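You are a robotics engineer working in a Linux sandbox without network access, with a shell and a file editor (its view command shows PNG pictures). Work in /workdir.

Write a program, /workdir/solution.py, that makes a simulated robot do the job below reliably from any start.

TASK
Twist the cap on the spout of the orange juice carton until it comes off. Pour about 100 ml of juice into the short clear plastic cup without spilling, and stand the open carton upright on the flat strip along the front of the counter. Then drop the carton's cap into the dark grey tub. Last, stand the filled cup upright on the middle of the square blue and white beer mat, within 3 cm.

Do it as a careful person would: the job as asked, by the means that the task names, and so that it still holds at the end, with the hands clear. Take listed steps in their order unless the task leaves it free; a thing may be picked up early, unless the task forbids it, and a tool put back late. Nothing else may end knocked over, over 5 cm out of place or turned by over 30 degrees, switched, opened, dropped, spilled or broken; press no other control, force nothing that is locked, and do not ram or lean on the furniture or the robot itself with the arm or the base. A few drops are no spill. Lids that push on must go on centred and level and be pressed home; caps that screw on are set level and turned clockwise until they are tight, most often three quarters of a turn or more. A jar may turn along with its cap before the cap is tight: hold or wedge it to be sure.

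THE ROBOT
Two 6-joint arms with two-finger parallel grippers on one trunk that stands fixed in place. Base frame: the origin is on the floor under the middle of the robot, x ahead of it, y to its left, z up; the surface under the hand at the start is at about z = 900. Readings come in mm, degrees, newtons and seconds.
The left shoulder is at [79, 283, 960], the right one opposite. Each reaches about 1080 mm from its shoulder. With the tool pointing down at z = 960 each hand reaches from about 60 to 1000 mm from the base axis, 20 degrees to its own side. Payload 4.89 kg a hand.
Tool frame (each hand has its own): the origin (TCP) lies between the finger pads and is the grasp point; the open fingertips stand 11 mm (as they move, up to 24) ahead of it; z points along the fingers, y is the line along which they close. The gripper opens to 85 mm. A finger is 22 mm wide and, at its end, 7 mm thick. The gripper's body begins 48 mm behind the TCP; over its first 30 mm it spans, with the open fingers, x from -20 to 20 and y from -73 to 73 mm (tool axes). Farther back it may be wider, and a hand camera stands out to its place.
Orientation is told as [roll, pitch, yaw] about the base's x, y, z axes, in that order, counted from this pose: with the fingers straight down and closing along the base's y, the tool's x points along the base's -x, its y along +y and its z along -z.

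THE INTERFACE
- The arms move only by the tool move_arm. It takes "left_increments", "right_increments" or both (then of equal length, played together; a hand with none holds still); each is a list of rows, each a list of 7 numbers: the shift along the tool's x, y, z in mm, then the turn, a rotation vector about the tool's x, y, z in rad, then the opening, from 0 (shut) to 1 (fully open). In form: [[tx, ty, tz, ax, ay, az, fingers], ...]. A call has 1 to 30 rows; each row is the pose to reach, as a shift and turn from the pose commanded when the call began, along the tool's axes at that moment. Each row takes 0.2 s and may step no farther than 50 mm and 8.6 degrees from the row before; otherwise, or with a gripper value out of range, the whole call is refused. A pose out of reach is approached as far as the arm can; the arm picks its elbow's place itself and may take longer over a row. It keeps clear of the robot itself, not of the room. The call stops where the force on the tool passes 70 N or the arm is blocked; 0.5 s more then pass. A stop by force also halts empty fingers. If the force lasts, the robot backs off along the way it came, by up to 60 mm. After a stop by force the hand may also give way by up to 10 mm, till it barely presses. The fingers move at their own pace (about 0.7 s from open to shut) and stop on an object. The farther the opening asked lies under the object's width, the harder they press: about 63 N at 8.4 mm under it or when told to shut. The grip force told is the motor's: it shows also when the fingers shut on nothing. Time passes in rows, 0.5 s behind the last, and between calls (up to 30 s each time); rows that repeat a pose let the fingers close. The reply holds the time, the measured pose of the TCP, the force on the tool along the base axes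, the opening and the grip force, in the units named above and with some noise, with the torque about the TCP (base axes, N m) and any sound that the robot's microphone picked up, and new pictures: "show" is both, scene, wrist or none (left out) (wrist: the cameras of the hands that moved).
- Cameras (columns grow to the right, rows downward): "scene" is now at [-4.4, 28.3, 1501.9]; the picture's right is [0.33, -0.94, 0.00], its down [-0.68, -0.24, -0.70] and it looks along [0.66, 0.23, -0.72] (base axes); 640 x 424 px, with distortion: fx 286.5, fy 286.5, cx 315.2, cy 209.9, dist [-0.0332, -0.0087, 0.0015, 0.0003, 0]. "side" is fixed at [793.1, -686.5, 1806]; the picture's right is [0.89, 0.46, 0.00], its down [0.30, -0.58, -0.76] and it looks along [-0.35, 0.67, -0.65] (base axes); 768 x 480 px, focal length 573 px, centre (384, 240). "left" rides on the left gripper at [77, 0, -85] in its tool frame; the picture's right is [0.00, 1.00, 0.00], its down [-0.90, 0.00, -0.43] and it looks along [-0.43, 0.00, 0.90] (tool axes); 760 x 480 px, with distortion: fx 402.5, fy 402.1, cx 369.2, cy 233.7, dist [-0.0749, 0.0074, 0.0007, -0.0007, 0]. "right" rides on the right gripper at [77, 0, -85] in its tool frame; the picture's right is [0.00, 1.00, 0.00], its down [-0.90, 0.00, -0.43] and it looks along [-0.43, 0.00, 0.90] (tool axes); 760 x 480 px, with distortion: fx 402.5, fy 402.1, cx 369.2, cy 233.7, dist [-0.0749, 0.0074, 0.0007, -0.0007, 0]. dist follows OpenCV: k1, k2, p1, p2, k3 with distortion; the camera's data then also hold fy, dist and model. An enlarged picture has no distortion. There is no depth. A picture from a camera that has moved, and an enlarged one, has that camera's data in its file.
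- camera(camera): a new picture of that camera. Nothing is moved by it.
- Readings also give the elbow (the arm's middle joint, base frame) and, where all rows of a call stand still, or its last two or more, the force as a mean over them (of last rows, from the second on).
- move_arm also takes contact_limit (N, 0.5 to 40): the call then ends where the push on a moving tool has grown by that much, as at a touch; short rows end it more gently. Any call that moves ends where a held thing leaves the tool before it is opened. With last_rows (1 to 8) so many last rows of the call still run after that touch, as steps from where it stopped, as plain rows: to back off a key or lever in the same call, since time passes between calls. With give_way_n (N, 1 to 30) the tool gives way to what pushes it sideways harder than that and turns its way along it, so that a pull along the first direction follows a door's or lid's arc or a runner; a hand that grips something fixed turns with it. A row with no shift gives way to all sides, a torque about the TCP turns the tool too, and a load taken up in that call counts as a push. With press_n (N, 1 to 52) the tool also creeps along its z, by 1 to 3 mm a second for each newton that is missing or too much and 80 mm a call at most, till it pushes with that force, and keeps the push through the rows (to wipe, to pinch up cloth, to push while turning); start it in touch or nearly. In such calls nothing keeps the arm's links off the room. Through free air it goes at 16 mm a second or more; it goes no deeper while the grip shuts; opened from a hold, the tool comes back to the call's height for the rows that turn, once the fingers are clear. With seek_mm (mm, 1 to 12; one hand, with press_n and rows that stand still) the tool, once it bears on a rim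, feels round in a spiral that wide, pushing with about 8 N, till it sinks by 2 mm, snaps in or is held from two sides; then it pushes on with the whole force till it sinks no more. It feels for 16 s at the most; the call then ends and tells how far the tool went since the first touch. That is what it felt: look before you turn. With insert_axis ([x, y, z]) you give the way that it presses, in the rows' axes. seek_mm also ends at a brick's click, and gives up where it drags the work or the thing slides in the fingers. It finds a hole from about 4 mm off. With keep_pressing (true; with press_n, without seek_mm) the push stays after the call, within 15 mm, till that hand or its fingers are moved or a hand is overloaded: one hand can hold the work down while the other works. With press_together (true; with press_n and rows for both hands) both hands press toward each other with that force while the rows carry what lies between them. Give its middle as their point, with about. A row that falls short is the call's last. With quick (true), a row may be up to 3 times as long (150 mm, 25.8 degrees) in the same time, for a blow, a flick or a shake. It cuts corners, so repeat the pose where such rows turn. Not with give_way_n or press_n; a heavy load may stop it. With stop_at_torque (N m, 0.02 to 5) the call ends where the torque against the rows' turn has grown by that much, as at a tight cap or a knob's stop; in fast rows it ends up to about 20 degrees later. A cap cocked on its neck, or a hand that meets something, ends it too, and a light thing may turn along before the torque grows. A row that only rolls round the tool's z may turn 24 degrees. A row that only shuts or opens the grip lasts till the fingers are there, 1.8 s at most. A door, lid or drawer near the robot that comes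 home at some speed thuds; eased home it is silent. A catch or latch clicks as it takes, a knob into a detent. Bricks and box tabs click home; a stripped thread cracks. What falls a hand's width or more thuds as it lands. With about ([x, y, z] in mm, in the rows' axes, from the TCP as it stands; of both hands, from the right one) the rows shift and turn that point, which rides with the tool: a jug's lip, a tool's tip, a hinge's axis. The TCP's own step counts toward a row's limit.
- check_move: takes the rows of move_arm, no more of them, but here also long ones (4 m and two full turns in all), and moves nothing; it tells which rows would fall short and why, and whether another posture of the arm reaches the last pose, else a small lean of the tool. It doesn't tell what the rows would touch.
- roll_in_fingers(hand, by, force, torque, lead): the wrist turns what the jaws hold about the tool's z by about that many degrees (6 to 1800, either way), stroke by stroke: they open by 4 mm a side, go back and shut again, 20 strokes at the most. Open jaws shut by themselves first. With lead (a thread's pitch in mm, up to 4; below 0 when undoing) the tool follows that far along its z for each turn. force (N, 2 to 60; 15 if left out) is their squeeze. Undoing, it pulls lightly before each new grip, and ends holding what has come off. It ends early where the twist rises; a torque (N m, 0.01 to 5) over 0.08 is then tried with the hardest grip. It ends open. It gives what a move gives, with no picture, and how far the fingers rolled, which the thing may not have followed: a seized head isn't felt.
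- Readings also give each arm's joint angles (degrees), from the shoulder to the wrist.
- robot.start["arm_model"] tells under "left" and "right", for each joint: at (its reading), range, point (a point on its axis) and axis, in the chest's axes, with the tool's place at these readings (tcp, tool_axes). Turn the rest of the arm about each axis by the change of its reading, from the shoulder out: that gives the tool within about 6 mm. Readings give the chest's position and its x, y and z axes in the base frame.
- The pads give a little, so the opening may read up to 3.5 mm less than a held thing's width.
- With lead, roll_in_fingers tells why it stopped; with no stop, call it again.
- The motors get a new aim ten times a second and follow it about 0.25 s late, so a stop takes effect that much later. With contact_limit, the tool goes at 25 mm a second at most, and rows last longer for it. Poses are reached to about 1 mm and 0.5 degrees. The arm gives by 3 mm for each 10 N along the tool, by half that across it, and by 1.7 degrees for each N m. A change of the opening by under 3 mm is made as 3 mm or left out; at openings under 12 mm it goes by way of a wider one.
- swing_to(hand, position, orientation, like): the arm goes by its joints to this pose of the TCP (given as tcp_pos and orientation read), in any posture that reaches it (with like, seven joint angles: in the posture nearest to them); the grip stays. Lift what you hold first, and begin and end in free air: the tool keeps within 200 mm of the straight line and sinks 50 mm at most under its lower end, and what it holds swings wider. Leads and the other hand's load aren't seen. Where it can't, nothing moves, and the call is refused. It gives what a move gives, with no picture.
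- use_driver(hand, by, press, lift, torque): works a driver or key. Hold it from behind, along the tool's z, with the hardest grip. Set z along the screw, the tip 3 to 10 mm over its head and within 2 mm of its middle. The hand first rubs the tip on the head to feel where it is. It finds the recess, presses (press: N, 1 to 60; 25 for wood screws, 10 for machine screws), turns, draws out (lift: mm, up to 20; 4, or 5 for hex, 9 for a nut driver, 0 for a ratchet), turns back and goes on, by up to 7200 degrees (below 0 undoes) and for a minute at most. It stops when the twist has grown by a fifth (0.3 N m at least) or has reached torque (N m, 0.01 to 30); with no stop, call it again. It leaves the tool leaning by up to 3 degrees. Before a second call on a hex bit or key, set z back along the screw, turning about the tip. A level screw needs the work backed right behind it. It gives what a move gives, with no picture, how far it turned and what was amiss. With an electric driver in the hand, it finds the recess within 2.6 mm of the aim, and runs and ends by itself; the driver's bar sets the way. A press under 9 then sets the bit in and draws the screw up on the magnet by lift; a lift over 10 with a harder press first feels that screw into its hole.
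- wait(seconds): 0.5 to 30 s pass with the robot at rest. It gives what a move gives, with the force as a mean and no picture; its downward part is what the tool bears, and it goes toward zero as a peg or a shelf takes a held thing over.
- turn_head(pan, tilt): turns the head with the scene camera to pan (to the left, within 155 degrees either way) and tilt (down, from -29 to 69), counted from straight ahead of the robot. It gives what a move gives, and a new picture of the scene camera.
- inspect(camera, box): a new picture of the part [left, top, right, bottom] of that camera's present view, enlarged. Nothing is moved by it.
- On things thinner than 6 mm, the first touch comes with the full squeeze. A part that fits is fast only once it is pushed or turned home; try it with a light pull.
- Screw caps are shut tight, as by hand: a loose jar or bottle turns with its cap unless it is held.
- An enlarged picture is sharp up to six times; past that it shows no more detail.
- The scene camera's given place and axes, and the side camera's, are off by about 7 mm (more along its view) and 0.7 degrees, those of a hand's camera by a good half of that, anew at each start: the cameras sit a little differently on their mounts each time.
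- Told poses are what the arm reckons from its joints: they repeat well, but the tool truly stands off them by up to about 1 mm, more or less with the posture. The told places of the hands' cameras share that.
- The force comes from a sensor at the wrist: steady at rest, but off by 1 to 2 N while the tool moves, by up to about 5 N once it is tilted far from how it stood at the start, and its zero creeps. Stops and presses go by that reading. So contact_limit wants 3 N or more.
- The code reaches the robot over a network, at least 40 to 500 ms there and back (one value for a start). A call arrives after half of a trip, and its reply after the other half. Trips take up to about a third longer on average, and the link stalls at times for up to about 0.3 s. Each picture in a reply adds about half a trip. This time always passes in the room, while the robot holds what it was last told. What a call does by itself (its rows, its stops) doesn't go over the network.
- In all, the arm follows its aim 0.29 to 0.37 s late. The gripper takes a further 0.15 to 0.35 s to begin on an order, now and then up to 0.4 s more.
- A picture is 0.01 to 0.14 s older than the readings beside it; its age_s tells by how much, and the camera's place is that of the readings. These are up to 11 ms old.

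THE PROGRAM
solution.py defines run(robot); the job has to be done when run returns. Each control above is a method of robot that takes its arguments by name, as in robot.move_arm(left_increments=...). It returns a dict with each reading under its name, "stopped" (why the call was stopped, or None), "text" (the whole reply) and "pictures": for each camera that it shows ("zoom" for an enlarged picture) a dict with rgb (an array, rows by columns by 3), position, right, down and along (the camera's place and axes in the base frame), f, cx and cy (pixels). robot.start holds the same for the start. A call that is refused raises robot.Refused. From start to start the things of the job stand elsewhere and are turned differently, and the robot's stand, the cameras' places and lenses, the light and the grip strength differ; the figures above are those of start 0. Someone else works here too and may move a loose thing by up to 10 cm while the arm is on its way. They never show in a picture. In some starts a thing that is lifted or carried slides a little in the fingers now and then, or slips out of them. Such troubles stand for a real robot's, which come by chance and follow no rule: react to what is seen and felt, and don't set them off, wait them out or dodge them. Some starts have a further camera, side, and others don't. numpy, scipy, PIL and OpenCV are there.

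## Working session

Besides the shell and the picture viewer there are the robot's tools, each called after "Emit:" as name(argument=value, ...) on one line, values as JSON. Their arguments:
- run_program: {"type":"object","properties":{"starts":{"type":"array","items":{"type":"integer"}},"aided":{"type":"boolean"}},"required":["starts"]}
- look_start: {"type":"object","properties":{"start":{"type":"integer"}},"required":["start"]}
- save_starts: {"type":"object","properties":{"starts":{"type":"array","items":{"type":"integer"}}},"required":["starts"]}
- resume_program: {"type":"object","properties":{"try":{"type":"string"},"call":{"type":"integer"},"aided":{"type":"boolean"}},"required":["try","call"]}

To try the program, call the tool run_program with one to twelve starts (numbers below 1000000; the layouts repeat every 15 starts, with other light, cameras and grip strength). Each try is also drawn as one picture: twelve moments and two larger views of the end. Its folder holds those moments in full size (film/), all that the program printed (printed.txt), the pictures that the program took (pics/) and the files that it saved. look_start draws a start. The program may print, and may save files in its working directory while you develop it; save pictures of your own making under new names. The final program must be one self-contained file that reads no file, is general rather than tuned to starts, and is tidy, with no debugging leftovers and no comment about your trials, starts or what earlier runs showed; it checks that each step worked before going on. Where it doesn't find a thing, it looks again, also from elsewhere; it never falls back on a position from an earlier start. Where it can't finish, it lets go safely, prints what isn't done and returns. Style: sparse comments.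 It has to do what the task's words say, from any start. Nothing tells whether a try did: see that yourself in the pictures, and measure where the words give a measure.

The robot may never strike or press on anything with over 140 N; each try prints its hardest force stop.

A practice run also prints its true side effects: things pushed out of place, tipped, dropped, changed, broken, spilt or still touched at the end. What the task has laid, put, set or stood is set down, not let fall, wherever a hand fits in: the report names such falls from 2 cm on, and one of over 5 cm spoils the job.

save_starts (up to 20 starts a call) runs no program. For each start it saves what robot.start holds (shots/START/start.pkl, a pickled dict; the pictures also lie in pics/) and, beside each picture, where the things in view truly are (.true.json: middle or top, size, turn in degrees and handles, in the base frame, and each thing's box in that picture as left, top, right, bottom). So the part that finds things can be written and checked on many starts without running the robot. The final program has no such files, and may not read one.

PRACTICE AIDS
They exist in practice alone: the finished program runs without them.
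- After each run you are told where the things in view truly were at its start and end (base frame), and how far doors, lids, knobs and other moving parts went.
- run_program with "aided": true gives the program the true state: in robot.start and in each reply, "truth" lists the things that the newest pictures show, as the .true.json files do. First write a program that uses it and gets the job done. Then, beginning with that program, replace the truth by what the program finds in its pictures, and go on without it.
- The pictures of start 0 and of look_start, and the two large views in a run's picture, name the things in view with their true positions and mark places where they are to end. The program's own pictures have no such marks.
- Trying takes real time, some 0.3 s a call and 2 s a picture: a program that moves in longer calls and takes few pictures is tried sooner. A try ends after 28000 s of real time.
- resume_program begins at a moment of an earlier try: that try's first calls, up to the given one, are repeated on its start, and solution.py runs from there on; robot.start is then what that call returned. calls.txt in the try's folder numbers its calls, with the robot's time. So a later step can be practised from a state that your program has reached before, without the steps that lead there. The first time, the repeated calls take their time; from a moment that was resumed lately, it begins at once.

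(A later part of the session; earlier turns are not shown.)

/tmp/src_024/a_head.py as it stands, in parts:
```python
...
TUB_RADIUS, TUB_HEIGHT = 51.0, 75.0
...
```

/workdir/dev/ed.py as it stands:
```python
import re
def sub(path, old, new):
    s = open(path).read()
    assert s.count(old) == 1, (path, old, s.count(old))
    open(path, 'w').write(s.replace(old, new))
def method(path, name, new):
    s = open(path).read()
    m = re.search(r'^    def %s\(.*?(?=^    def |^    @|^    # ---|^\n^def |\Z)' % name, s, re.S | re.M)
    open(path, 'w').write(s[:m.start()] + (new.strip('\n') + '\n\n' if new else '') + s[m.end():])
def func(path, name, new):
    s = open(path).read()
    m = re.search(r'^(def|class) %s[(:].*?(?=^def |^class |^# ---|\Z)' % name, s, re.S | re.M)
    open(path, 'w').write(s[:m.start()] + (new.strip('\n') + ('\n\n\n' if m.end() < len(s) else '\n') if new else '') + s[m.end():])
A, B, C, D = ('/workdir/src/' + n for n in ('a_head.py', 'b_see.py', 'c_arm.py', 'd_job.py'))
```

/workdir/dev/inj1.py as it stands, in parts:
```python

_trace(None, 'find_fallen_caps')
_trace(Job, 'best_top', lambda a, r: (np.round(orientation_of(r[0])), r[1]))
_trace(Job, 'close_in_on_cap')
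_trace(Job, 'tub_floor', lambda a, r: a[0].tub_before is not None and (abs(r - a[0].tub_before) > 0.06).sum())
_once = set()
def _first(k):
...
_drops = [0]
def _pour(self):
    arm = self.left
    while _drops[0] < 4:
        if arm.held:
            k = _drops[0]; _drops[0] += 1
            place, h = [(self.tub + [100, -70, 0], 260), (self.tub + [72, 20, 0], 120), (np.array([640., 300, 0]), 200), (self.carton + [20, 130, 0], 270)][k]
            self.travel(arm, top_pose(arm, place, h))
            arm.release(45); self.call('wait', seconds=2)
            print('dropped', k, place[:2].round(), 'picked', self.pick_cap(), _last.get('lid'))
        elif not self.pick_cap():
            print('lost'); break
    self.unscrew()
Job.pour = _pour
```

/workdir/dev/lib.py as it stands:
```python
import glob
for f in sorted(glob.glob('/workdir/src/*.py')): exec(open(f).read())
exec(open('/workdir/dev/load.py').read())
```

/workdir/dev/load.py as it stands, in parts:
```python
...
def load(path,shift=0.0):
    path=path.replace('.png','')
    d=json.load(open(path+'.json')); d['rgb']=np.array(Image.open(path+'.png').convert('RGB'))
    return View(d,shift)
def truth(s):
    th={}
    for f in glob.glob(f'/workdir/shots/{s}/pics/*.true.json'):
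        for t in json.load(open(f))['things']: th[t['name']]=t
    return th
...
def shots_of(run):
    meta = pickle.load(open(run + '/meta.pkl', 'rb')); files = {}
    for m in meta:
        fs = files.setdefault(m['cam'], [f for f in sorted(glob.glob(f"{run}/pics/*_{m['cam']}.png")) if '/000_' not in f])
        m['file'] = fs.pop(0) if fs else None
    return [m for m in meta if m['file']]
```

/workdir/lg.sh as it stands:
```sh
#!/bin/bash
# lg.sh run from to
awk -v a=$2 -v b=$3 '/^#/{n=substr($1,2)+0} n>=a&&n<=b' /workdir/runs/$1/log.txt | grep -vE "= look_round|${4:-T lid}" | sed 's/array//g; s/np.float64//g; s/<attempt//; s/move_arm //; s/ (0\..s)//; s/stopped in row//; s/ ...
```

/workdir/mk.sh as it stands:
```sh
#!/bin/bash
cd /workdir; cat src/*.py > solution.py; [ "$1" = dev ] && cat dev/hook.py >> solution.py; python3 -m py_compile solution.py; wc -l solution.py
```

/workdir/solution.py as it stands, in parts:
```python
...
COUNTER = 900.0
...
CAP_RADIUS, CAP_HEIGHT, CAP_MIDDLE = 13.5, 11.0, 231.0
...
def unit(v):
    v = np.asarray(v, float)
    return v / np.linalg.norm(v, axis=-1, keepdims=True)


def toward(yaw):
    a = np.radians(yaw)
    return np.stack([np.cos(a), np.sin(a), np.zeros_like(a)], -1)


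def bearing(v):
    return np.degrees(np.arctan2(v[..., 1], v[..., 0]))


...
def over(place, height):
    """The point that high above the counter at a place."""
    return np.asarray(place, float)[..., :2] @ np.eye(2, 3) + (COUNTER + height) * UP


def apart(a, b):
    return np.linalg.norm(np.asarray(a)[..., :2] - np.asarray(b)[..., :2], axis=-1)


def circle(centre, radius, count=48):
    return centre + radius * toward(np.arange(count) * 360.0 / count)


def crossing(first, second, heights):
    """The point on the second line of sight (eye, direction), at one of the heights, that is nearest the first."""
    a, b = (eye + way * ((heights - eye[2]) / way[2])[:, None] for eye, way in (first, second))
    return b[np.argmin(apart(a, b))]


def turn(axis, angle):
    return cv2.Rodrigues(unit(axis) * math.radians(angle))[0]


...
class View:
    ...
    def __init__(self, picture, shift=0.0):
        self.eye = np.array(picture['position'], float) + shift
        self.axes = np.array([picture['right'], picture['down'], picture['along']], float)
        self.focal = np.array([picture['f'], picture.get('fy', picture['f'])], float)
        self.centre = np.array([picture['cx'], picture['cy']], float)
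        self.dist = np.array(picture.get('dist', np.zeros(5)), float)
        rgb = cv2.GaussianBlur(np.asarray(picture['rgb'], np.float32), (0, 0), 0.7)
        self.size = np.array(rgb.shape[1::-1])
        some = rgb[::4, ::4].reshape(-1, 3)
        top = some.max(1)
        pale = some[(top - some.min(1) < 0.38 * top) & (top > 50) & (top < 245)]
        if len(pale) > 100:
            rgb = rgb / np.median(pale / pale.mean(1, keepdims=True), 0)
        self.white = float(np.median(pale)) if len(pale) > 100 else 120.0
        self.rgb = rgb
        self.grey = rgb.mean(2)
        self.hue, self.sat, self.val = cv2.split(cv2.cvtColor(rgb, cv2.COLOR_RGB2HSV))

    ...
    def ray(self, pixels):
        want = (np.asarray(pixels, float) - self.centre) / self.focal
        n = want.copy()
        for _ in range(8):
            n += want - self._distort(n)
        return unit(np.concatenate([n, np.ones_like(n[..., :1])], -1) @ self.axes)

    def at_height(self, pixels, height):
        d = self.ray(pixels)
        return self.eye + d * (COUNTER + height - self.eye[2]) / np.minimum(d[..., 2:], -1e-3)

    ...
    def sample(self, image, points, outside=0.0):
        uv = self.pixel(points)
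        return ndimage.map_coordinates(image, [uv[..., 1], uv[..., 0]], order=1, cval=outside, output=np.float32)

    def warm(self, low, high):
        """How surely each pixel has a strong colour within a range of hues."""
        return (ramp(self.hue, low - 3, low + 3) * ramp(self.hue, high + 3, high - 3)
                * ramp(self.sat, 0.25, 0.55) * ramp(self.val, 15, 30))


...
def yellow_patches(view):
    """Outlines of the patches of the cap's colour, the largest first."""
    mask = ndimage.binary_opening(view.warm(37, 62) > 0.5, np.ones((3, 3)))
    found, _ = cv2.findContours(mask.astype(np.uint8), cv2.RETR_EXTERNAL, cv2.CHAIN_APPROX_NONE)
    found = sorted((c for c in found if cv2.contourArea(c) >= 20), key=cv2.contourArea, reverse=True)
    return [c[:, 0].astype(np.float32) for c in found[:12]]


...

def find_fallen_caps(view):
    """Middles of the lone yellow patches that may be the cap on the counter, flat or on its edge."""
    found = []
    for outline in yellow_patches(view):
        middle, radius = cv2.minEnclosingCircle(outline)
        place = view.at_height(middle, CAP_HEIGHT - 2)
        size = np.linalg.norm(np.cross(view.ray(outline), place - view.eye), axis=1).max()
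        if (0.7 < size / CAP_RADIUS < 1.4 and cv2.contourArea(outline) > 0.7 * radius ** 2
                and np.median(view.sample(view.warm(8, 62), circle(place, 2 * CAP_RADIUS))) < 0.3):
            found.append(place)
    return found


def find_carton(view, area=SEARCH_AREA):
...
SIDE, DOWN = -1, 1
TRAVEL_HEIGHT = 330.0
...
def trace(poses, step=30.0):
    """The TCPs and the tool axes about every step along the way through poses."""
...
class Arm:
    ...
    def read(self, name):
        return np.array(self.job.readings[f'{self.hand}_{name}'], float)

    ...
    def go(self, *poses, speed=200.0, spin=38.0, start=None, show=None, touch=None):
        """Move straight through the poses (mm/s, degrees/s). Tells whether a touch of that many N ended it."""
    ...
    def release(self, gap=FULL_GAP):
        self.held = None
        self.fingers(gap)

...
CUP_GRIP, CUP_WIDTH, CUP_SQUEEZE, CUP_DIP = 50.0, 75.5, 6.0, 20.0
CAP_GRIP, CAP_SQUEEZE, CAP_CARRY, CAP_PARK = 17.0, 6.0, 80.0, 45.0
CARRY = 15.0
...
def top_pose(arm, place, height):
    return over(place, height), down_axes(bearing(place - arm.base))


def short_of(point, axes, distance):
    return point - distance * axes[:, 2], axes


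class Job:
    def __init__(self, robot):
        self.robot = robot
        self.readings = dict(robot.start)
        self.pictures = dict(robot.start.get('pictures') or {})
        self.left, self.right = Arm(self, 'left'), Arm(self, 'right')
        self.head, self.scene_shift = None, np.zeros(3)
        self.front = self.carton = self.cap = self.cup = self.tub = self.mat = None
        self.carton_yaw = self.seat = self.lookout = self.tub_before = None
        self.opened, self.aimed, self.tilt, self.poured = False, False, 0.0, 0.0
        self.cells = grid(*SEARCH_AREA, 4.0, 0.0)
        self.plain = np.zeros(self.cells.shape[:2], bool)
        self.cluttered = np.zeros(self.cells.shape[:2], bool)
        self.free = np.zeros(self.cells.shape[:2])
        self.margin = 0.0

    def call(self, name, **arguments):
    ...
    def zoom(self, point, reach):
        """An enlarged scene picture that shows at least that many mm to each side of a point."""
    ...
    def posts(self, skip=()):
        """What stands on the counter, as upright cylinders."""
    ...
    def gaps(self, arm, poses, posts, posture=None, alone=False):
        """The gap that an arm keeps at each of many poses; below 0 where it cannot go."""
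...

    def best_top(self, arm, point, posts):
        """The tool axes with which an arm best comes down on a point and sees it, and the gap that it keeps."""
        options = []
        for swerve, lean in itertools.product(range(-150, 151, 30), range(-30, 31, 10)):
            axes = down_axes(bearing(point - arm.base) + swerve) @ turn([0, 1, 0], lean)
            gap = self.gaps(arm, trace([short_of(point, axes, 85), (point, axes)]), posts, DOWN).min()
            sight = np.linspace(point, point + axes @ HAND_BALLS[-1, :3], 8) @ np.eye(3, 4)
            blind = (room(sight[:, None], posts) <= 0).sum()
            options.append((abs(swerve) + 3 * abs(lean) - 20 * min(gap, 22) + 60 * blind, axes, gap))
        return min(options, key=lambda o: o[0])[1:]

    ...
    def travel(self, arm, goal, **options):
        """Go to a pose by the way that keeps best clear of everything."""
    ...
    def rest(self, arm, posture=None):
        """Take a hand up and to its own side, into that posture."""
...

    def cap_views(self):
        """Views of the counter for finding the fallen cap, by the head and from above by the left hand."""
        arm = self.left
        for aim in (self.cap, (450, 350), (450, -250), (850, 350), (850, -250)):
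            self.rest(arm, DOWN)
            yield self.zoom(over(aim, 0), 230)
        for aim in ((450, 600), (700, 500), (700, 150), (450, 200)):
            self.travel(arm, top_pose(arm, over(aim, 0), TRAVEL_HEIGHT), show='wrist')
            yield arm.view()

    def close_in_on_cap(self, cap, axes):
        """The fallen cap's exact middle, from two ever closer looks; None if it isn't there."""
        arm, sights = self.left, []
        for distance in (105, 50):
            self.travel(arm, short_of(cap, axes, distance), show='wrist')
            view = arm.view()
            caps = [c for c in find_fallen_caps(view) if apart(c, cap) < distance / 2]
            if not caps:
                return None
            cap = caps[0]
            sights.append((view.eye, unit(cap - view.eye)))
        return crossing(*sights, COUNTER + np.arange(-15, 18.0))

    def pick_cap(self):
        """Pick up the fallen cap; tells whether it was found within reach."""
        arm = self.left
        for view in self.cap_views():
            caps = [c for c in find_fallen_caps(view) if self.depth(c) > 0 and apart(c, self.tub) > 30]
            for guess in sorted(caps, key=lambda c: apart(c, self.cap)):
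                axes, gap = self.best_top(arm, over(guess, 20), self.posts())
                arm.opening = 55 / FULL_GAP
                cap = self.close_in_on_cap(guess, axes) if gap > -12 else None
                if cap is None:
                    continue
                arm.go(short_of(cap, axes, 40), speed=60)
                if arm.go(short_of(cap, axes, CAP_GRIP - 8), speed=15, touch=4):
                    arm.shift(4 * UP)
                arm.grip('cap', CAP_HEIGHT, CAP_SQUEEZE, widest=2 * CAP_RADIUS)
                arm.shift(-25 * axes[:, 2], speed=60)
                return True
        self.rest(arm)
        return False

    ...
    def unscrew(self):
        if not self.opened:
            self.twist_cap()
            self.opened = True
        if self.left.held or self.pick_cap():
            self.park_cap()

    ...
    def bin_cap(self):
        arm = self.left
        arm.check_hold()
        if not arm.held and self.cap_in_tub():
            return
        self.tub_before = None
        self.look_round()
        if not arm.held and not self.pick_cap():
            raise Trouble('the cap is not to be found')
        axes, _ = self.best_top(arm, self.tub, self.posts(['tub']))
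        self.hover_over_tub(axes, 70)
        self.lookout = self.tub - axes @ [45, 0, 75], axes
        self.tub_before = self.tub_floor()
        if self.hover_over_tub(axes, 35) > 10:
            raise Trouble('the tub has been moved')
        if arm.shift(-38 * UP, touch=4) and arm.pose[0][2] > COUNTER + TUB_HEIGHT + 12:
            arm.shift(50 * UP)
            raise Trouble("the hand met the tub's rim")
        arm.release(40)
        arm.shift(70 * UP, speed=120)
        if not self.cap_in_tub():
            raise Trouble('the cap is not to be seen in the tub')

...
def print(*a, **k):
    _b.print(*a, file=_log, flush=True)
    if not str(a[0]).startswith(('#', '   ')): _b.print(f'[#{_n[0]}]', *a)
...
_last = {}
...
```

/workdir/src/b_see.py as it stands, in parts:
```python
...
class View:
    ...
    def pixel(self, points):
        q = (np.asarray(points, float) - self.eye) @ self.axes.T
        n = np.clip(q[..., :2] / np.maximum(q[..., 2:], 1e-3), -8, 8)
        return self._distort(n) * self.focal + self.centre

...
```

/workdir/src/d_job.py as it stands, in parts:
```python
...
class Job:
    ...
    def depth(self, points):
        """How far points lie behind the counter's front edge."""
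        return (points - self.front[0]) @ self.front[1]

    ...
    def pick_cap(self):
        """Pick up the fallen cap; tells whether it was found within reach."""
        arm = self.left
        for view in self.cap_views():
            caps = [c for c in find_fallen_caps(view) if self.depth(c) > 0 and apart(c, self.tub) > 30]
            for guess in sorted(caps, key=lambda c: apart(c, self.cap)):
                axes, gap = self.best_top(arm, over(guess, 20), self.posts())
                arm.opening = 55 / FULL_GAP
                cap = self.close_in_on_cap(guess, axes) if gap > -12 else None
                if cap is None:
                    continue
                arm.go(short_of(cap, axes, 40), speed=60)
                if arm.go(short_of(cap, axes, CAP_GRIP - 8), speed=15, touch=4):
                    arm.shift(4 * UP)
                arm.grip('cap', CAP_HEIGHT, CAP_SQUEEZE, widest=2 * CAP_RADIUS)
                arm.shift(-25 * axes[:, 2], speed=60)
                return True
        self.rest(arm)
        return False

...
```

```bash
cd /workdir && for r in 31 110 34; do echo $r; grep -B2 -A2 "release<_pour" runs/026_start$r/log.txt | grep -E "T lid|release" | cut -c1-100 | sed 's/move_arm fingers<release<_pour//; s/ F\[.*//; s/  */ /g' | paste - - - ; done; grep -i -E "thud|sound" runs/026_start31/calls.txt | head -3; python3 - <<'EOF'
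import cv2,glob,numpy as np
a=cv2.imread(sorted(glob.glob('/workdir/runs/026_start34/map_*'))[3]); b=cv2.imread('/workdir/runs/026_start34/pics/000_scene.png')
a=cv2.resize(a,(int(a.shape[1]*424/a.shape[0]),424)); cv2.imwrite('/tmp/m.png',np.hstack([a,b]))
EOF
```

```text
31
 T lid [476.0, 493.0, 1143.0] -92.0 1	#85 187.1 l [474.9, 492.6, 1160.3]	 T lid [513.0, 405.0, 905.0] -99.0 0
 T lid [449.0, 586.0, 1001.0] -77.0 1	#97 210.3 l [446.6, 584.7, 1019.2]	 T lid [449.0, 586.0, 905.0] -77.0 0
 T lid [644.0, 299.0, 1082.0] -111.0 10	#109 235.5 l [639.3, 299.7, 1100.7]	 T lid [632.0, 274.0, 883.0] 54.0 180
 T lid [441.0, 109.0, 1152.0] 61.0 179	#121 261.9 l [439.9, 109.9, 1170.4]	 T lid [460.0, 129.0, 905.0] 58.0 180
110
 T lid [471.0, 495.0, 1143.0] -72.0 0	#80 228.8 l [471.0, 495.6, 1160.0]	 T lid [471.0, 497.0, 905.0] -68.0 0
 T lid [442.0, 586.0, 1001.0] -54.0 0	#92 252.4 l [441.9, 586.4, 1019.7]	 T lid [442.0, 586.0, 905.0] -58.0 0
 T lid [641.0, 300.0, 1079.0] -63.0 21	#104 278.1 l [639.7, 300.0, 1101.2]	 T lid [801.0, 156.0, 905.0] 12.0 180
 T lid [320.0, 130.0, 1149.0] -16.0 180	#116 307.2 l [319.5, 130.1, 1168.1]	 T lid [316.0, 129.0, 905.0] -16.0 180
34
 T lid [605.0, 429.0, 1143.0] -83.0 0	#66 187.8 l [604.1, 429.4, 1160.3]	 T lid [605.0, 429.0, 905.0] -76.0 0
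 T lid [576.0, 519.0, 1000.0] -66.0 10	#78 212.2 l [577.4, 519.5, 1020.0]	 T lid [560.0, 518.0, 905.0] -160.0 180
```

View /tmp/m.png

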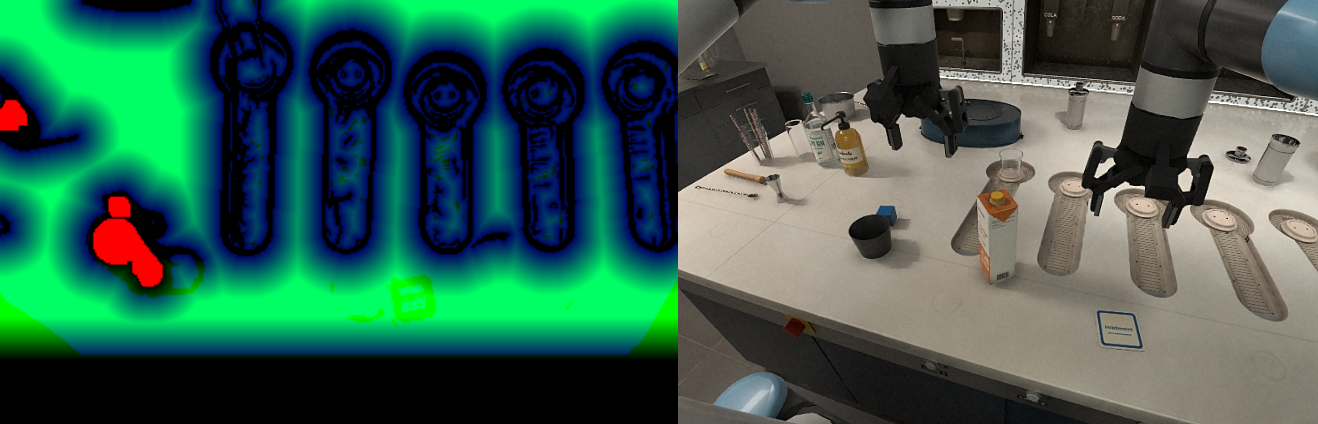

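```bash
cd /workdir && cat > /tmp/e.py <<'EOF'
exec(open('dev/ed.py').read())
func(B, 'find_fallen_caps', '''
def find_fallen_caps(view):
    """Middles of the lone yellow patches that may be the cap on the counter, flat or on its edge."""
    found, yellowish = [], view.warm(30, 62)
    for outline in yellow_patches(view):
        middle, radius = cv2.minEnclosingCircle(outline)
        place = view.at_height(middle, CAP_HEIGHT - 2)
        size = np.linalg.norm(np.cross(view.ray(outline), place - view.eye), axis=1).max()
        lone = view.sample(yellowish, circle(place, 2 * CAP_RADIUS), outside=1.0).mean() < 0.1
        if lone and 0.7 < size / CAP_RADIUS < 1.4 and cv2.contourArea(outline) > 0.7 * radius ** 2:
            found.append(place)
    return found
''')
method(D, 'cap_views', '''
    def cap_views(self):
        """Views for finding the fallen cap: the head's, then the left hand's of what is hidden from the head."""
        arm = self.left
        for aim in (self.cap, (450, 350), (450, -250), (850, 350), (850, -250)):
            self.rest(arm, DOWN)
            yield self.zoom(over(aim, 0), 230)
        for thing in (self.tub, self.cap, self.carton):
            tcp, axes = top_pose(arm, thing + 130 * toward(bearing(thing - self.head.eye)), TRAVEL_HEIGHT)
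            pose = tcp, axes @ turn([0, 1, 0], 20)
            if self.gaps(arm, trace([pose]), self.posts())[0] > 15:
                arm.opening = 1.0
                self.travel(arm, pose, show='wrist')
                yield arm.view()
''')
method(D, 'close_in_on_cap', '''
    def close_in_on_cap(self, cap, axes):
        """The fallen cap's exact middle, from two ever closer looks; None if it isn't there."""
        arm, sights = self.left, []
        self.travel(arm, short_of(cap, axes, 260))
        for distance in (105, 50):
            if arm.go(short_of(cap, axes, distance), touch=4, show='wrist'):
                return None
            view = arm.view()
            caps = [c for c in find_fallen_caps(view) if apart(c, cap) < distance / 2]
            if not caps:
                return None
            cap = caps[0]
            sights.append((view.eye, unit(cap - view.eye)))
        return crossing(*sights, COUNTER + np.arange(-25, 18.0))
''')
sub(D, '''    def best_top(self, arm, point, posts):
        """The tool axes with which an arm best comes down on a point and sees it, and the gap that it keeps."""
''', '''    def best_top(self, arm, point, distance, posts):
        """The tool axes with which an arm best comes down on a point from that far, and the gap that it keeps."""
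''')
sub(D, "short_of(point, axes, 85)", "short_of(point, axes, distance)")
sub(D, "self.best_top(arm, self.tub, self.posts(['tub']))", "self.best_top(arm, self.tub, 85, self.posts(['tub']))")
sub(D, "self.best_top(arm, over(guess, 20), self.posts())", "self.best_top(arm, over(guess, 20), CAP_APPROACH, self.posts())")
sub(D, "short_of(cap, axes, 260)", "short_of(cap, axes, CAP_APPROACH)")
sub(D, "CAP_GRIP, CAP_SQUEEZE, CAP_CARRY, CAP_PARK = 17.0, 6.0, 80.0, 45.0", "CAP_GRIP, CAP_SQUEEZE = 17.0, 6.0\nCAP_CARRY, CAP_PARK, CAP_APPROACH = 80.0, 45.0, 270.0")
EOF
python3 /tmp/e.py; cat > /tmp/fc.py <<'EOF'
exec(open('/workdir/dev/lib.py').read())
for run in sorted(glob.glob('runs/026*')):
    hit=miss=0; false=[]
    for m in shots_of(run):
        if not {'cap_views','close_in_on_cap'} & set(m['names']): continue
        c=find_fallen_caps(load(m['file'],m['shift'])); t=m['truth']['lid'][0]; tub=m['truth']['scrap tub'][0]
        ok=any(apart(x,t)<35 for x in c); hit+=ok; miss+=not ok
        false+=[(m['n'],x[:2].round()) for x in c if apart(x,t)>=35 and apart(x,tub)>30]
    print(run,hit,miss,false)
for m in shots_of('runs/024_start110'):
    if m['n'] in (76,77): print(find_fallen_caps(load(m['file'],m['shift'])))
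n=0
for s in range(60):
    tub=truth(s).get('scrap tub')
    for cam in ('left','right','scene'):
        for x in find_fallen_caps(load(f'shots/{s}/pics/000_{cam}.png')):
            if not tub or apart(x,tub['centre'])>40: print(s,cam,x)
EOF
python3 /tmp/fc.py; python3 - <<'EOF'
import pickle,re
s=open('/workdir/dev/inj1.py').read()
head=s[:s.index('_once = set()')]
keys={tuple(pickle.load(open(f'/workdir/shots/{k}/start.pkl','rb'))['pictures']['scene']['position']):k for k in (31,34,46)}
print(keys)
open('/workdir/dev/inj2.py','w').write(head+f'''
def _pour(self):
    arm = self.left
    keys = {keys!r}
    k = keys[min(keys, key=lambda p: np.linalg.norm(np.array(p) - self.robot.start['pictures']['scene']['position']))]
    for place, h in {{31: [(np.array([640., 290, 0]), 45)], 34: [(self.tub + [72, 20, 0], 120)], 46: [(self.tub + [120, -120, 0], 290)]}}[k]:
        self.travel(arm, top_pose(arm, place, h))
        arm.release(45); self.call('wait', seconds=2)
        print('dropped', k, place[:2].round(), 'picked', self.pick_cap(), _last.get('lid'))
    self.unscrew()
Job.pour = _pour
Job.serve_cup = lambda self: self.rest(self.left)
''')
EOF
./mk.sh dev; cat dev/inj2.py >> solution.py
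```

```text
runs/026_start110 12 0 []
runs/026_start31 12 1 []
runs/026_start34 5 87 []
[array([334.4, 591.4, 909. ])]
[array([334.9, 591.7, 909. ])]
0 scene [213.  497.4 909. ]
1 scene [245.8 510.7 909. ]
2 scene [204.7 452.3 909. ]
3 scene [237.4 552.1 909. ]
4 scene [231.7 512.1 909. ]
5 scene [194.  487.5 909. ]
6 scene [245.7 485.8 909. ]
7 scene [244.9 494.9 909. ]
8 scene [248.5 542.3 909. ]
9 scene [265.6 550.5 909. ]
10 scene [207.1 493.1 909. ]
11 scene [254.9 510.4 909. ]
12 scene [242.5 509.2 909. ]
13 scene [250.3 484.5 909. ]
14 scene [205.7 499.3 909. ]
15 scene [217.7 503.3 909. ]
16 scene [237.4 512.  909. ]
17 scene [212.6 452.8 909. ]
18 scene [251.5 545.1 909. ]
19 scene [250.  519.9 909. ]
20 scene [195.3 494.1 909. ]
21 scene [248.3 504.9 909. ]
22 scene [240.2 512.1 909. ]
23 scene [243.3 557.4 909. ]
25 scene [209.6 489.8 909. ]
26 scene [243.4 492.4 909. ]
27 scene [255.7 507.5 909. ]
28 scene [249.3 501.3 909. ]
29 scene [191.6 498.6 909. ]
30 scene [205.7 492.9 909. ]
31 scene [240.8 489.7 909. ]
32 scene [205.9 449.2 909. ]
33 scene [241.2 546.5 909. ]
34 scene [256.4 511.7 909. ]
35 scene [205.3 493.7 909. ]
36 scene [243.  499.6 909. ]
37 scene [247.6 491.7 909. ]
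38 scene [255.  546.2 909. ]
39 scene [237.9 542.7 909. ]
40 scene [201.8 505.7 909. ]
41 scene [267.6 511.1 909. ]
42 scene [251.4 502.4 909. ]
43 scene [254.4 507.7 909. ]
44 scene [206.  493.3 909. ]
45 scene [209.1 502.  909. ]
46 scene [249.4 509.5 909. ]
47 scene [193.8 445.5 909. ]
48 scene [246.5 544.4 909. ]
49 scene [248.9 504.5 909. ]
50 scene [195.4 507.7 909. ]
52 scene [239.  497.5 909. ]
53 scene [255.6 543.4 909. ]
54 scene [245.2 540.3 909. ]
55 scene [206.1 509.  909. ]
56 scene [245.  518.5 909. ]
57 scene [240.3 504.6 909. ]
58 scene [241.4 505.7 909. ]
59 scene [204.3 492.8 909. ]
{(np.float64(0.8), np.float64(21.8), np.float64(1507.5)): 31, (np.float64(3.1), np.float64(26.7), np.float64(1514.8)): 34, (np.float64(-2.1), np.float64(23.4), np.float64(1503.3)): 46}
1679 solution.py
```

```bash
cd /workdir && sed -i 's/if self.depth(c) > 0 and apart(c, self.tub) > 30/if self.depth(c) > 15 and apart(c, self.tub) > 36/' src/d_job.py && ./mk.sh dev; cat dev/inj2.py >> solution.py
```

```text
1679 solution.py
```

Emit:
run_program(starts=[31,34,46], aided=true)

```text
start 31: the program ran to its end; ended at 276 s after 122 calls; force stops 0; side effects: none; picture: runs/027_start31/film.png
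truly, at the start (base frame, mm): juice carton middle [483.0, 145.0, 1016.0], turned 53.0 degrees; plastic cup middle [994.0, 248.0, 933.0], turned -90.0 degrees; counter front strip top [410.0, -300.0, 900.0], turned -90.0 degrees; lid middle [483.0, 145.0, 1131.0], turned 53.0 degrees; scrap tub middle [375.0, 563.0, 938.0], turned -152.0 degrees; beer mat middle [328.0, -134.0, 901.0], turned -124.0 degrees
truly, at the end (base frame, mm): juice carton middle [380.0, -621.0, 1016.0], turned -72.0 degrees; plastic cup middle [525.0, 137.0, 938.0], turned -109.0 degrees; counter front strip top [410.0, -300.0, 900.0], turned -90.0 degrees; lid middle [356.0, 579.0, 913.0], turned 171.0 degrees; scrap tub middle [375.0, 563.0, 938.0], turned -152.0 degrees; beer mat middle [328.0, -134.0, 901.0], turned -124.0 degrees; crown cap middle [395.0, 551.0, 907.0], turned -151.0 degrees; small block middle [666.0, 460.0, 922.0], turned -76.0 degrees; crown cap middle [354.0, 552.0, 907.0], turned -150.0 degrees; crown cap middle [376.0, 583.0, 907.0], turned -152.0 degrees
truly, parts that move: sugar syrup pump slides from 0 (shut) to 13 (open) mm: -0 at the start, -0 to -0 on the way, -0 at the end; second lane key slides from 0 (shut) to 5 (open) mm: -0 at the start, -0 to -0 on the way, -0 at the end; first lane key slides from 0 (shut) to 5 (open) mm: -0 at the start, -0 to -0 on the way, -0 at the end; third lane key slides from 0 (shut) to 5 (open) mm: -0 at the start, -0 to -0 on the way, -0 at the end; first cup carrier slides from 0 (shut) to 395 (open) mm: 0 at the start, 0 to 0 on the way, 0 at the end; second cup carrier slides from 0 (shut) to 368 (open) mm: 0 at the start, 0 to 0 on the way, 0 at the end; third cup carrier slides from 0 (shut) to 318 (open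) mm: 0 at the start, 0 to 0 on the way, 0 at the end; main switch turns from 0 (shut) to 90 (open) degrees: 0 at the start, 0 to 0 on the way, 0 at the end
[#77] dropped 31 [640. 290.] picked True ([770.0, 247.0, 916.0], 165.0, 90)
[#104] Done.

start 34: the program ran to its end; ended at 356 s after 160 calls; force stops 0; side effects: none; picture: runs/027_start34/film.png
truly, at the start (base frame, mm): juice carton middle [515.0, 163.0, 1016.0], turned 39.0 degrees; plastic cup middle [994.0, 248.0, 933.0], turned -90.0 degrees; counter front strip top [410.0, -300.0, 900.0], turned -90.0 degrees; lid middle [515.0, 163.0, 1131.0], turned 39.0 degrees; scrap tub middle [504.0, 504.0, 938.0], turned -15.0 degrees; beer mat middle [434.0, -129.0, 901.0], turned -80.0 degrees
truly, at the end (base frame, mm): juice carton middle [440.0, -359.0, 1016.0], turned -31.0 degrees; plastic cup middle [544.0, 157.0, 938.0], turned -108.0 degrees; counter front strip top [410.0, -300.0, 900.0], turned -90.0 degrees; lid middle [458.0, 483.0, 916.0], turned -82.0 degrees; scrap tub middle [460.0, 483.0, 938.0], turned -12.0 degrees; beer mat middle [434.0, -129.0, 901.0], turned -80.0 degrees; crown cap middle [484.0, 481.0, 907.0], turned -14.0 degrees; crown cap middle [454.0, 473.0, 907.0], turned -10.0 degrees; crown cap middle [466.0, 505.0, 907.0], turned -11.0 degrees; small block middle [625.0, 523.0, 922.0], turned -55.0 degrees
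truly, parts that move: sugar syrup pump slides from 0 (shut) to 13 (open) mm: -0 at the start, -0 to -0 on the way, -0 at the end; second lane key slides from 0 (shut) to 5 (open) mm: -0 at the start, -0 to -0 on the way, -0 at the end; first lane key slides from 0 (shut) to 5 (open) mm: -0 at the start, -0 to -0 on the way, -0 at the end; third lane key slides from 0 (shut) to 5 (open) mm: -0 at the start, -0 to -0 on the way, -0 at the end; first cup carrier slides from 0 (shut) to 395 (open) mm: 0 at the start, 0 to 0 on the way, -0 at the end; second cup carrier slides from 0 (shut) to 368 (open) mm: 0 at the start, 0 to 0 on the way, 0 at the end; third cup carrier slides from 0 (shut) to 318 (open) mm: 0 at the start, 0 to 0 on the way, 0 at the end; main switch turns from 0 (shut) to 90 (open) degrees: 0 at the start, 0 to 0 on the way, 0 at the end
[#76] Trying to pour the juice: the fingers missed the cap.
[#106] dropped 34 [578. 520.] picked True ([579.0, 513.0, 928.0], -79.0, 0)
[#131] Done.

start 46: the program ran to its end; ended at 265 s after 113 calls; force stops 0; side effects: none; picture: runs/027_start46/film.png
truly, at the start (base frame, mm): juice carton middle [483.0, 145.0, 1016.0], turned 53.0 degrees; plastic cup middle [994.0, 248.0, 933.0], turned -90.0 degrees; counter front strip top [410.0, -300.0, 900.0], turned -90.0 degrees; lid middle [483.0, 145.0, 1131.0], turned 53.0 degrees; scrap tub middle [375.0, 563.0, 938.0], turned -152.0 degrees; beer mat middle [328.0, -134.0, 901.0], turned -124.0 degrees
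truly, at the end (base frame, mm): juice carton middle [443.0, -321.0, 1016.0], turned -26.0 degrees; plastic cup middle [604.0, 138.0, 938.0], turned -106.0 degrees; counter front strip top [410.0, -300.0, 900.0], turned -90.0 degrees; lid middle [375.0, 562.0, 916.0], turned -75.0 degrees; scrap tub middle [375.0, 563.0, 938.0], turned -152.0 degrees; beer mat middle [328.0, -134.0, 901.0], turned -124.0 degrees; crown cap middle [392.0, 552.0, 907.0], turned -152.0 degrees; small block middle [666.0, 460.0, 922.0], turned -76.0 degrees; crown cap middle [357.0, 554.0, 907.0], turned -152.0 degrees; crown cap middle [376.0, 583.0, 907.0], turned -152.0 degrees
truly, parts that move: sugar syrup pump slides from 0 (shut) to 13 (open) mm: -0 at the start, -0 to -0 on the way, -0 at the end; second lane key slides from 0 (shut) to 5 (open) mm: -0 at the start, -0 to -0 on the way, -0 at the end; first lane key slides from 0 (shut) to 5 (open) mm: -0 at the start, -0 to -0 on the way, -0 at the end; third lane key slides from 0 (shut) to 5 (open) mm: -0 at the start, -0 to -0 on the way, -0 at the end; first cup carrier slides from 0 (shut) to 395 (open) mm: 0 at the start, 0 to 0 on the way, 0 at the end; second cup carrier slides from 0 (shut) to 368 (open) mm: 0 at the start, 0 to 0 on the way, 0 at the end; third cup carrier slides from 0 (shut) to 318 (open) mm: 0 at the start, 0 to 0 on the way, 0 at the end; main switch turns from 0 (shut) to 90 (open) degrees: 0 at the start, 0 to 0 on the way, 0 at the end
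[#71] dropped 46 [506. 448.] picked True ([509.0, 450.0, 930.0], -96.0, 0)
[#95] Done.
```

```bash
cd /workdir && for r in runs/0[12]*; do [ -f $r/log.txt ] && grep -q "release<bin_cap" $r/log.txt && echo $r $(grep "T lid" $r/log.txt | tail -1); done | awk 'NF>3 && $NF>35 && $NF<145'; ./lg.sh 027_start34 70 80 'T juice|T plastic|T beer' | cut -c1-130
```

```text
runs/023_start29 T lid [269.0, 496.0, 918.0] 47.0 115
runs/026_start31 T lid [368.0, 589.0, 924.0] -62.0 90
#70 183.6 travel<close_in_on_cap<pick_cap l [663.0, 529.4, 1162.7] F[-0.5, -0.4, 0.5] g54.8/0.1
#71 191.1 close_in_on_cap<pick_cap<_pour l [607.1, 520.3, 1008.1] F[0.3, -0.6, 0.4] g54.8/0.1
      = find_fallen_caps [([523.3, 499.5, 909. ]), ([570.2, 511.9, 909. ])]
#72 195.7 close_in_on_cap<pick_cap<_pour l [540.3, 502.6, 955.9] F[0.7, -0.2, 0.2] g54.8/0.2
      T scrap tub [485.0, 494.0, 938.0] -7.0 0
      = find_fallen_caps [([569.9, 511.6, 909. ]), ([500.2, 493.7, 909. ])]
      = close_in_on_cap [501.8 492.9 875. ]
#73 197.8 pick_cap<_pour l [520.0, 496.3, 921.9] F[8.6, 1.5, 22.4] g56.0/7.2
      T scrap tub [473.0, 488.0, 938.0] -10.0 0
#74 199.0 pick_cap<_pour l [519.9, 496.6, 922.3] F[0.7, 0.1, 2.4] g54.8/0.6 STOP  2 (left hand): touch
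      T scrap tub [472.0, 488.0, 938.0] -9.0 0
#75 200.1 pick_cap<_pour l [519.2, 495.7, 925.6] F[0.0, -0.5, -0.5] g54.8/0.0
      T scrap tub [471.0, 487.0, 938.0] -9.0 0
#76 202.3 fingers<grip<pick_cap l [519.5, 495.6, 926.3] F[0.08, -0.74, 0.61] g4.0/0.3
      T scrap tub [460.0, 483.0, 938.0] -12.0 0
Trying to pour the juice: the fingers missed the cap.
#77 205.3 travel<_pour l [578.1, 520.6, 1019.5] F[0.1, -0.2, -0.2] g4.0/0.1
      T small block [620.0, 532.0, 922.0] -66.0 0
#78 207.4 fingers<release<_pour l [578.3, 520.5, 1019.5] F[0.1, -0.27, -0.25] g44.8/0.0
#79 210.2 wait _pour r [439.4, -0.5, 1025.2] F[-1.88, -0.87, 0.19] g66.4/53.8
#80 212.8 travel<rest<cap_views l [479.1, 449.2, 1269.6] F[0.0, 0.1, -0.2] g44.8/0.0
```

```bash
cd /workdir && cat > /tmp/e.py <<'EOF'
exec(open('dev/ed.py').read())
sub(D, '''    def close_in_on_cap(self''', '''    def fallen_caps(self, view, place):
        """What looks like the cap on the counter and outside the tub, the nearest to a place first."""
        caps = [cap for cap in find_fallen_caps(view) if self.depth(cap) > 15
                and apart(view.at_height(view.pixel(cap), TUB_HEIGHT), self.tub) > TUB_RADIUS - 5
                and apart(cap, self.tub) > TUB_RADIUS - 15]
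        return sorted(caps, key=lambda cap: apart(cap, place))

    def close_in_on_cap(self''')
sub(D, '''            caps = [c for c in find_fallen_caps(view) if apart(c, cap) < distance / 2]
            if not caps:
''', '''            caps = self.fallen_caps(view, cap)
            if not caps or apart(caps[0], cap) > 0.4 * distance:
''')
sub(D, '''            caps = [c for c in find_fallen_caps(view) if self.depth(c) > 15 and apart(c, self.tub) > 36]
            for guess in sorted(caps, key=lambda c: apart(c, self.cap)):
''', '''            for guess in self.fallen_caps(view, self.cap):
''')
EOF
python3 /tmp/e.py; grep -n "362.1 s" runs/026_start31/calls.txt; cat > solution.py <<'EOF'
def run(robot):
    robot.camera(camera='left')
EOF
```

```text
192:192 362.1 s move_arm
```

Emit:
resume_program(try="026_start31", call=192, aided=true)

```text
start 31: the program ran to its end; ended at 363 s after 1 calls; force stops 0; side effects: none; picture: runs/028_start31/film.png
truly, at the start (base frame, mm): juice carton middle [483.0, 145.0, 1016.0], turned 53.0 degrees; plastic cup middle [994.0, 248.0, 933.0], turned -90.0 degrees; counter front strip top [410.0, -300.0, 900.0], turned -90.0 degrees; lid middle [483.0, 145.0, 1131.0], turned 53.0 degrees; scrap tub middle [375.0, 563.0, 938.0], turned -152.0 degrees; beer mat middle [328.0, -134.0, 901.0], turned -124.0 degrees
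truly, at the end (base frame, mm): juice carton middle [363.0, -623.0, 1016.0], turned -74.0 degrees; plastic cup middle [605.0, 138.0, 938.0], turned -106.0 degrees; counter front strip top [410.0, -300.0, 900.0], turned -90.0 degrees; lid middle [484.0, 416.0, 905.0], turned -118.0 degrees; scrap tub middle [375.0, 563.0, 938.0], turned -152.0 degrees; beer mat middle [328.0, -134.0, 901.0], turned -124.0 degrees; crown cap middle [357.0, 554.0, 907.0], turned -152.0 degrees; crown cap middle [376.0, 583.0, 907.0], turned -152.0 degrees; crown cap middle [392.0, 552.0, 907.0], turned -152.0 degrees; small block middle [666.0, 460.0, 922.0], turned -76.0 degrees; first lane key middle [304.0, 262.0, 775.0], slid to -0.0 (shut 0.0, open 5.0); spirit measure middle [610.0, 930.0, 944.0], turned -90.0 degrees
truly, parts that move: sugar syrup pump slides from 0 (shut) to 13 (open) mm: -0 at the start, -0 to -0 on the way, -0 at the end; second lane key slides from 0 (shut) to 5 (open) mm: -0 at the start, -0 to -0 on the way, -0 at the end; first lane key slides from 0 (shut) to 5 (open) mm: -0 at the start, -0 to -0 on the way, -0 at the end; third lane key slides from 0 (shut) to 5 (open) mm: -0 at the start, -0 to -0 on the way, -0 at the end; first cup carrier slides from 0 (shut) to 395 (open) mm: 0 at the start, 0 to 0 on the way, 0 at the end; second cup carrier slides from 0 (shut) to 368 (open) mm: 0 at the start, 0 to 0 on the way, 0 at the end; third cup carrier slides from 0 (shut) to 318 (open) mm: 0 at the start, 0 to 0 on the way, 0 at the end; main switch turns from 0 (shut) to 90 (open) degrees: 0 at the start, 0 to 0 on the way, 0 at the end
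```

```bash
cd /workdir && ./mk.sh
```

```text
1624 solution.py
```

```bash
cd /workdir && sed -i 's/31: \[(np.array(\[640., 290, 0\]), 45)\]/31: [(np.array([640., 285, 0]), 200)]*2/; s/46: \[(self.tub + \[120, -120, 0\], 290)\]/46: [(np.array([640., 265, 0]), 25)]/' dev/inj2.py && ./mk.sh dev; cat dev/inj2.py >> solution.py
```

```text
1685 solution.py
```

Emit:
run_program(starts=[31,34,46], aided=true)

```text
start 31: the program ran to its end; ended at 391 s after 184 calls; force stops 0; side effects: none; picture: runs/029_start31/film.png
truly, at the start (base frame, mm): juice carton middle [483.0, 145.0, 1016.0], turned 53.0 degrees; plastic cup middle [994.0, 248.0, 933.0], turned -90.0 degrees; counter front strip top [410.0, -300.0, 900.0], turned -90.0 degrees; lid middle [483.0, 145.0, 1131.0], turned 53.0 degrees; scrap tub middle [375.0, 563.0, 938.0], turned -152.0 degrees; beer mat middle [328.0, -134.0, 901.0], turned -124.0 degrees
truly, at the end (base frame, mm): juice carton middle [401.0, -20.0, 1016.0], turned 30.0 degrees; plastic cup middle [524.0, 137.0, 938.0], turned -109.0 degrees; counter front strip top [410.0, -300.0, 900.0], turned -90.0 degrees; lid middle [630.0, 289.0, 883.0], turned 144.0 degrees; scrap tub middle [375.0, 563.0, 938.0], turned -152.0 degrees; beer mat middle [328.0, -134.0, 901.0], turned -124.0 degrees; small block middle [666.0, 460.0, 922.0], turned -76.0 degrees
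truly, parts that move: sugar syrup pump slides from 0 (shut) to 13 (open) mm: -0 at the start, -0 to -0 on the way, -0 at the end; second lane key slides from 0 (shut) to 5 (open) mm: -0 at the start, -0 to -0 on the way, -0 at the end; first lane key slides from 0 (shut) to 5 (open) mm: -0 at the start, -0 to -0 on the way, -0 at the end; third lane key slides from 0 (shut) to 5 (open) mm: -0 at the start, -0 to -0 on the way, -0 at the end; first cup carrier slides from 0 (shut) to 395 (open) mm: 0 at the start, 0 to 0 on the way, 0 at the end; second cup carrier slides from 0 (shut) to 368 (open) mm: 0 at the start, 0 to 0 on the way, 0 at the end; third cup carrier slides from 0 (shut) to 318 (open) mm: 0 at the start, 0 to 0 on the way, 0 at the end; main switch turns from 0 (shut) to 90 (open) degrees: 0 at the start, 0 to 0 on the way, 0 at the end
[#74] dropped 31 [640. 285.] picked True ([689.0, 380.0, 931.0], 88.0, 180)
[#86] Trying to pour the juice: the fingers missed the cap.
[#98] Trying to pour the juice: the fingers missed the cap.
[#110] Trying to pour the juice: the fingers missed the cap.
[#122] Trying to pour the juice: the fingers missed the cap.
[#134] Trying to pour the juice: the fingers missed the cap.
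[#146] Trying to pour the juice: the fingers missed the cap.
[#153] Not done: pour the juice; stand the carton on the strip; drop the cap into the tub; stand the cup on the mat

start 34: the program ran to its end; ended at 400 s after 202 calls; force stops 0; side effects: none; picture: runs/029_start34/film.png
truly, at the start (base frame, mm): juice carton middle [515.0, 163.0, 1016.0], turned 39.0 degrees; plastic cup middle [994.0, 248.0, 933.0], turned -90.0 degrees; counter front strip top [410.0, -300.0, 900.0], turned -90.0 degrees; lid middle [515.0, 163.0, 1131.0], turned 39.0 degrees; scrap tub middle [504.0, 504.0, 938.0], turned -15.0 degrees; beer mat middle [434.0, -129.0, 901.0], turned -80.0 degrees
truly, at the end (base frame, mm): juice carton middle [439.0, -358.0, 1016.0], turned -31.0 degrees; plastic cup middle [545.0, 156.0, 938.0], turned -108.0 degrees; counter front strip top [410.0, -300.0, 900.0], turned -90.0 degrees; lid middle [569.0, 512.0, 905.0], turned -81.0 degrees; scrap tub middle [504.0, 504.0, 938.0], turned -15.0 degrees; beer mat middle [434.0, -129.0, 901.0], turned -80.0 degrees; crown cap middle [490.0, 490.0, 907.0], turned -15.0 degrees; crown cap middle [523.0, 499.0, 907.0], turned -15.0 degrees; crown cap middle [499.0, 523.0, 907.0], turned -15.0 degrees; small block middle [610.0, 530.0, 922.0], turned -76.0 degrees
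truly, parts that move: sugar syrup pump slides from 0 (shut) to 13 (open) mm: -0 at the start, -0 to -0 on the way, -0 at the end; second lane key slides from 0 (shut) to 5 (open) mm: -0 at the start, -0 to -0 on the way, -0 at the end; first lane key slides from 0 (shut) to 5 (open) mm: -0 at the start, -0 to -0 on the way, -0 at the end; third lane key slides from 0 (shut) to 5 (open) mm: -0 at the start, -0 to -0 on the way, -0 at the end; first cup carrier slides from 0 (shut) to 395 (open) mm: 0 at the start, 0 to 0 on the way, 0 at the end; second cup carrier slides from 0 (shut) to 368 (open) mm: 0 at the start, 0 to 0 on the way, 0 at the end; third cup carrier slides from 0 (shut) to 318 (open) mm: 0 at the start, 0 to 0 on the way, 0 at the end; main switch turns from 0 (shut) to 90 (open) degrees: 0 at the start, 0 to 0 on the way, 0 at the end
[#73] dropped 34 [578. 520.] picked False ([569.0, 512.0, 905.0], -81.0, 180)
[#108] Trying to drop the cap into the tub: the cap is not to be found.
[#119] Trying to drop the cap into the tub: the cap is not to be found.
[#130] Trying to drop the cap into the tub: the cap is not to be found.
[#141] Trying to drop the cap into the tub: the cap is not to be found.
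[#154] Trying to drop the cap into the tub: the cap is not to be found.
[#167] Trying to drop the cap into the tub: the cap is not to be found.
[#167] Not done: drop the cap into the tub; stand the cup on the mat

start 46: the program ran to its end; ended at 277 s after 116 calls; force stops 0; side effects: none; picture: runs/029_start46/film.png
truly, at the start (base frame, mm): juice carton middle [483.0, 145.0, 1016.0], turned 53.0 degrees; plastic cup middle [994.0, 248.0, 933.0], turned -90.0 degrees; counter front strip top [410.0, -300.0, 900.0], turned -90.0 degrees; lid middle [483.0, 145.0, 1131.0], turned 53.0 degrees; scrap tub middle [375.0, 563.0, 938.0], turned -152.0 degrees; beer mat middle [328.0, -134.0, 901.0], turned -124.0 degrees
truly, at the end (base frame, mm): juice carton middle [443.0, -321.0, 1016.0], turned -25.0 degrees; plastic cup middle [604.0, 138.0, 938.0], turned -106.0 degrees; counter front strip top [410.0, -300.0, 900.0], turned -90.0 degrees; lid middle [374.0, 562.0, 916.0], turned -49.0 degrees; scrap tub middle [375.0, 563.0, 938.0], turned -152.0 degrees; beer mat middle [328.0, -134.0, 901.0], turned -124.0 degrees; crown cap middle [392.0, 552.0, 907.0], turned -152.0 degrees; small block middle [666.0, 460.0, 922.0], turned -76.0 degrees; crown cap middle [357.0, 554.0, 907.0], turned -152.0 degrees; crown cap middle [376.0, 583.0, 907.0], turned -152.0 degrees
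truly, parts that move: sugar syrup pump slides from 0 (shut) to 13 (open) mm: -0 at the start, -0 to -0 on the way, -0 at the end; second lane key slides from 0 (shut) to 5 (open) mm: -0 at the start, -0 to -0 on the way, -0 at the end; first lane key slides from 0 (shut) to 5 (open) mm: -0 at the start, -0 to -0 on the way, -0 at the end; third lane key slides from 0 (shut) to 5 (open) mm: -0 at the start, -0 to -0 on the way, -0 at the end; first cup carrier slides from 0 (shut) to 395 (open) mm: 0 at the start, 0 to 0 on the way, 0 at the end; second cup carrier slides from 0 (shut) to 368 (open) mm: 0 at the start, 0 to 0 on the way, 0 at the end; third cup carrier slides from 0 (shut) to 318 (open) mm: 0 at the start, 0 to 0 on the way, 0 at the end; main switch turns from 0 (shut) to 90 (open) degrees: 0 at the start, 0 to 0 on the way, 0 at the end
[#74] dropped 46 [640. 265.] picked True ([642.0, 260.0, 908.0], -117.0, 0)
[#98] Done.
```

```bash
cd /workdir && ./mk.sh
```

```text
1624 solution.py
```

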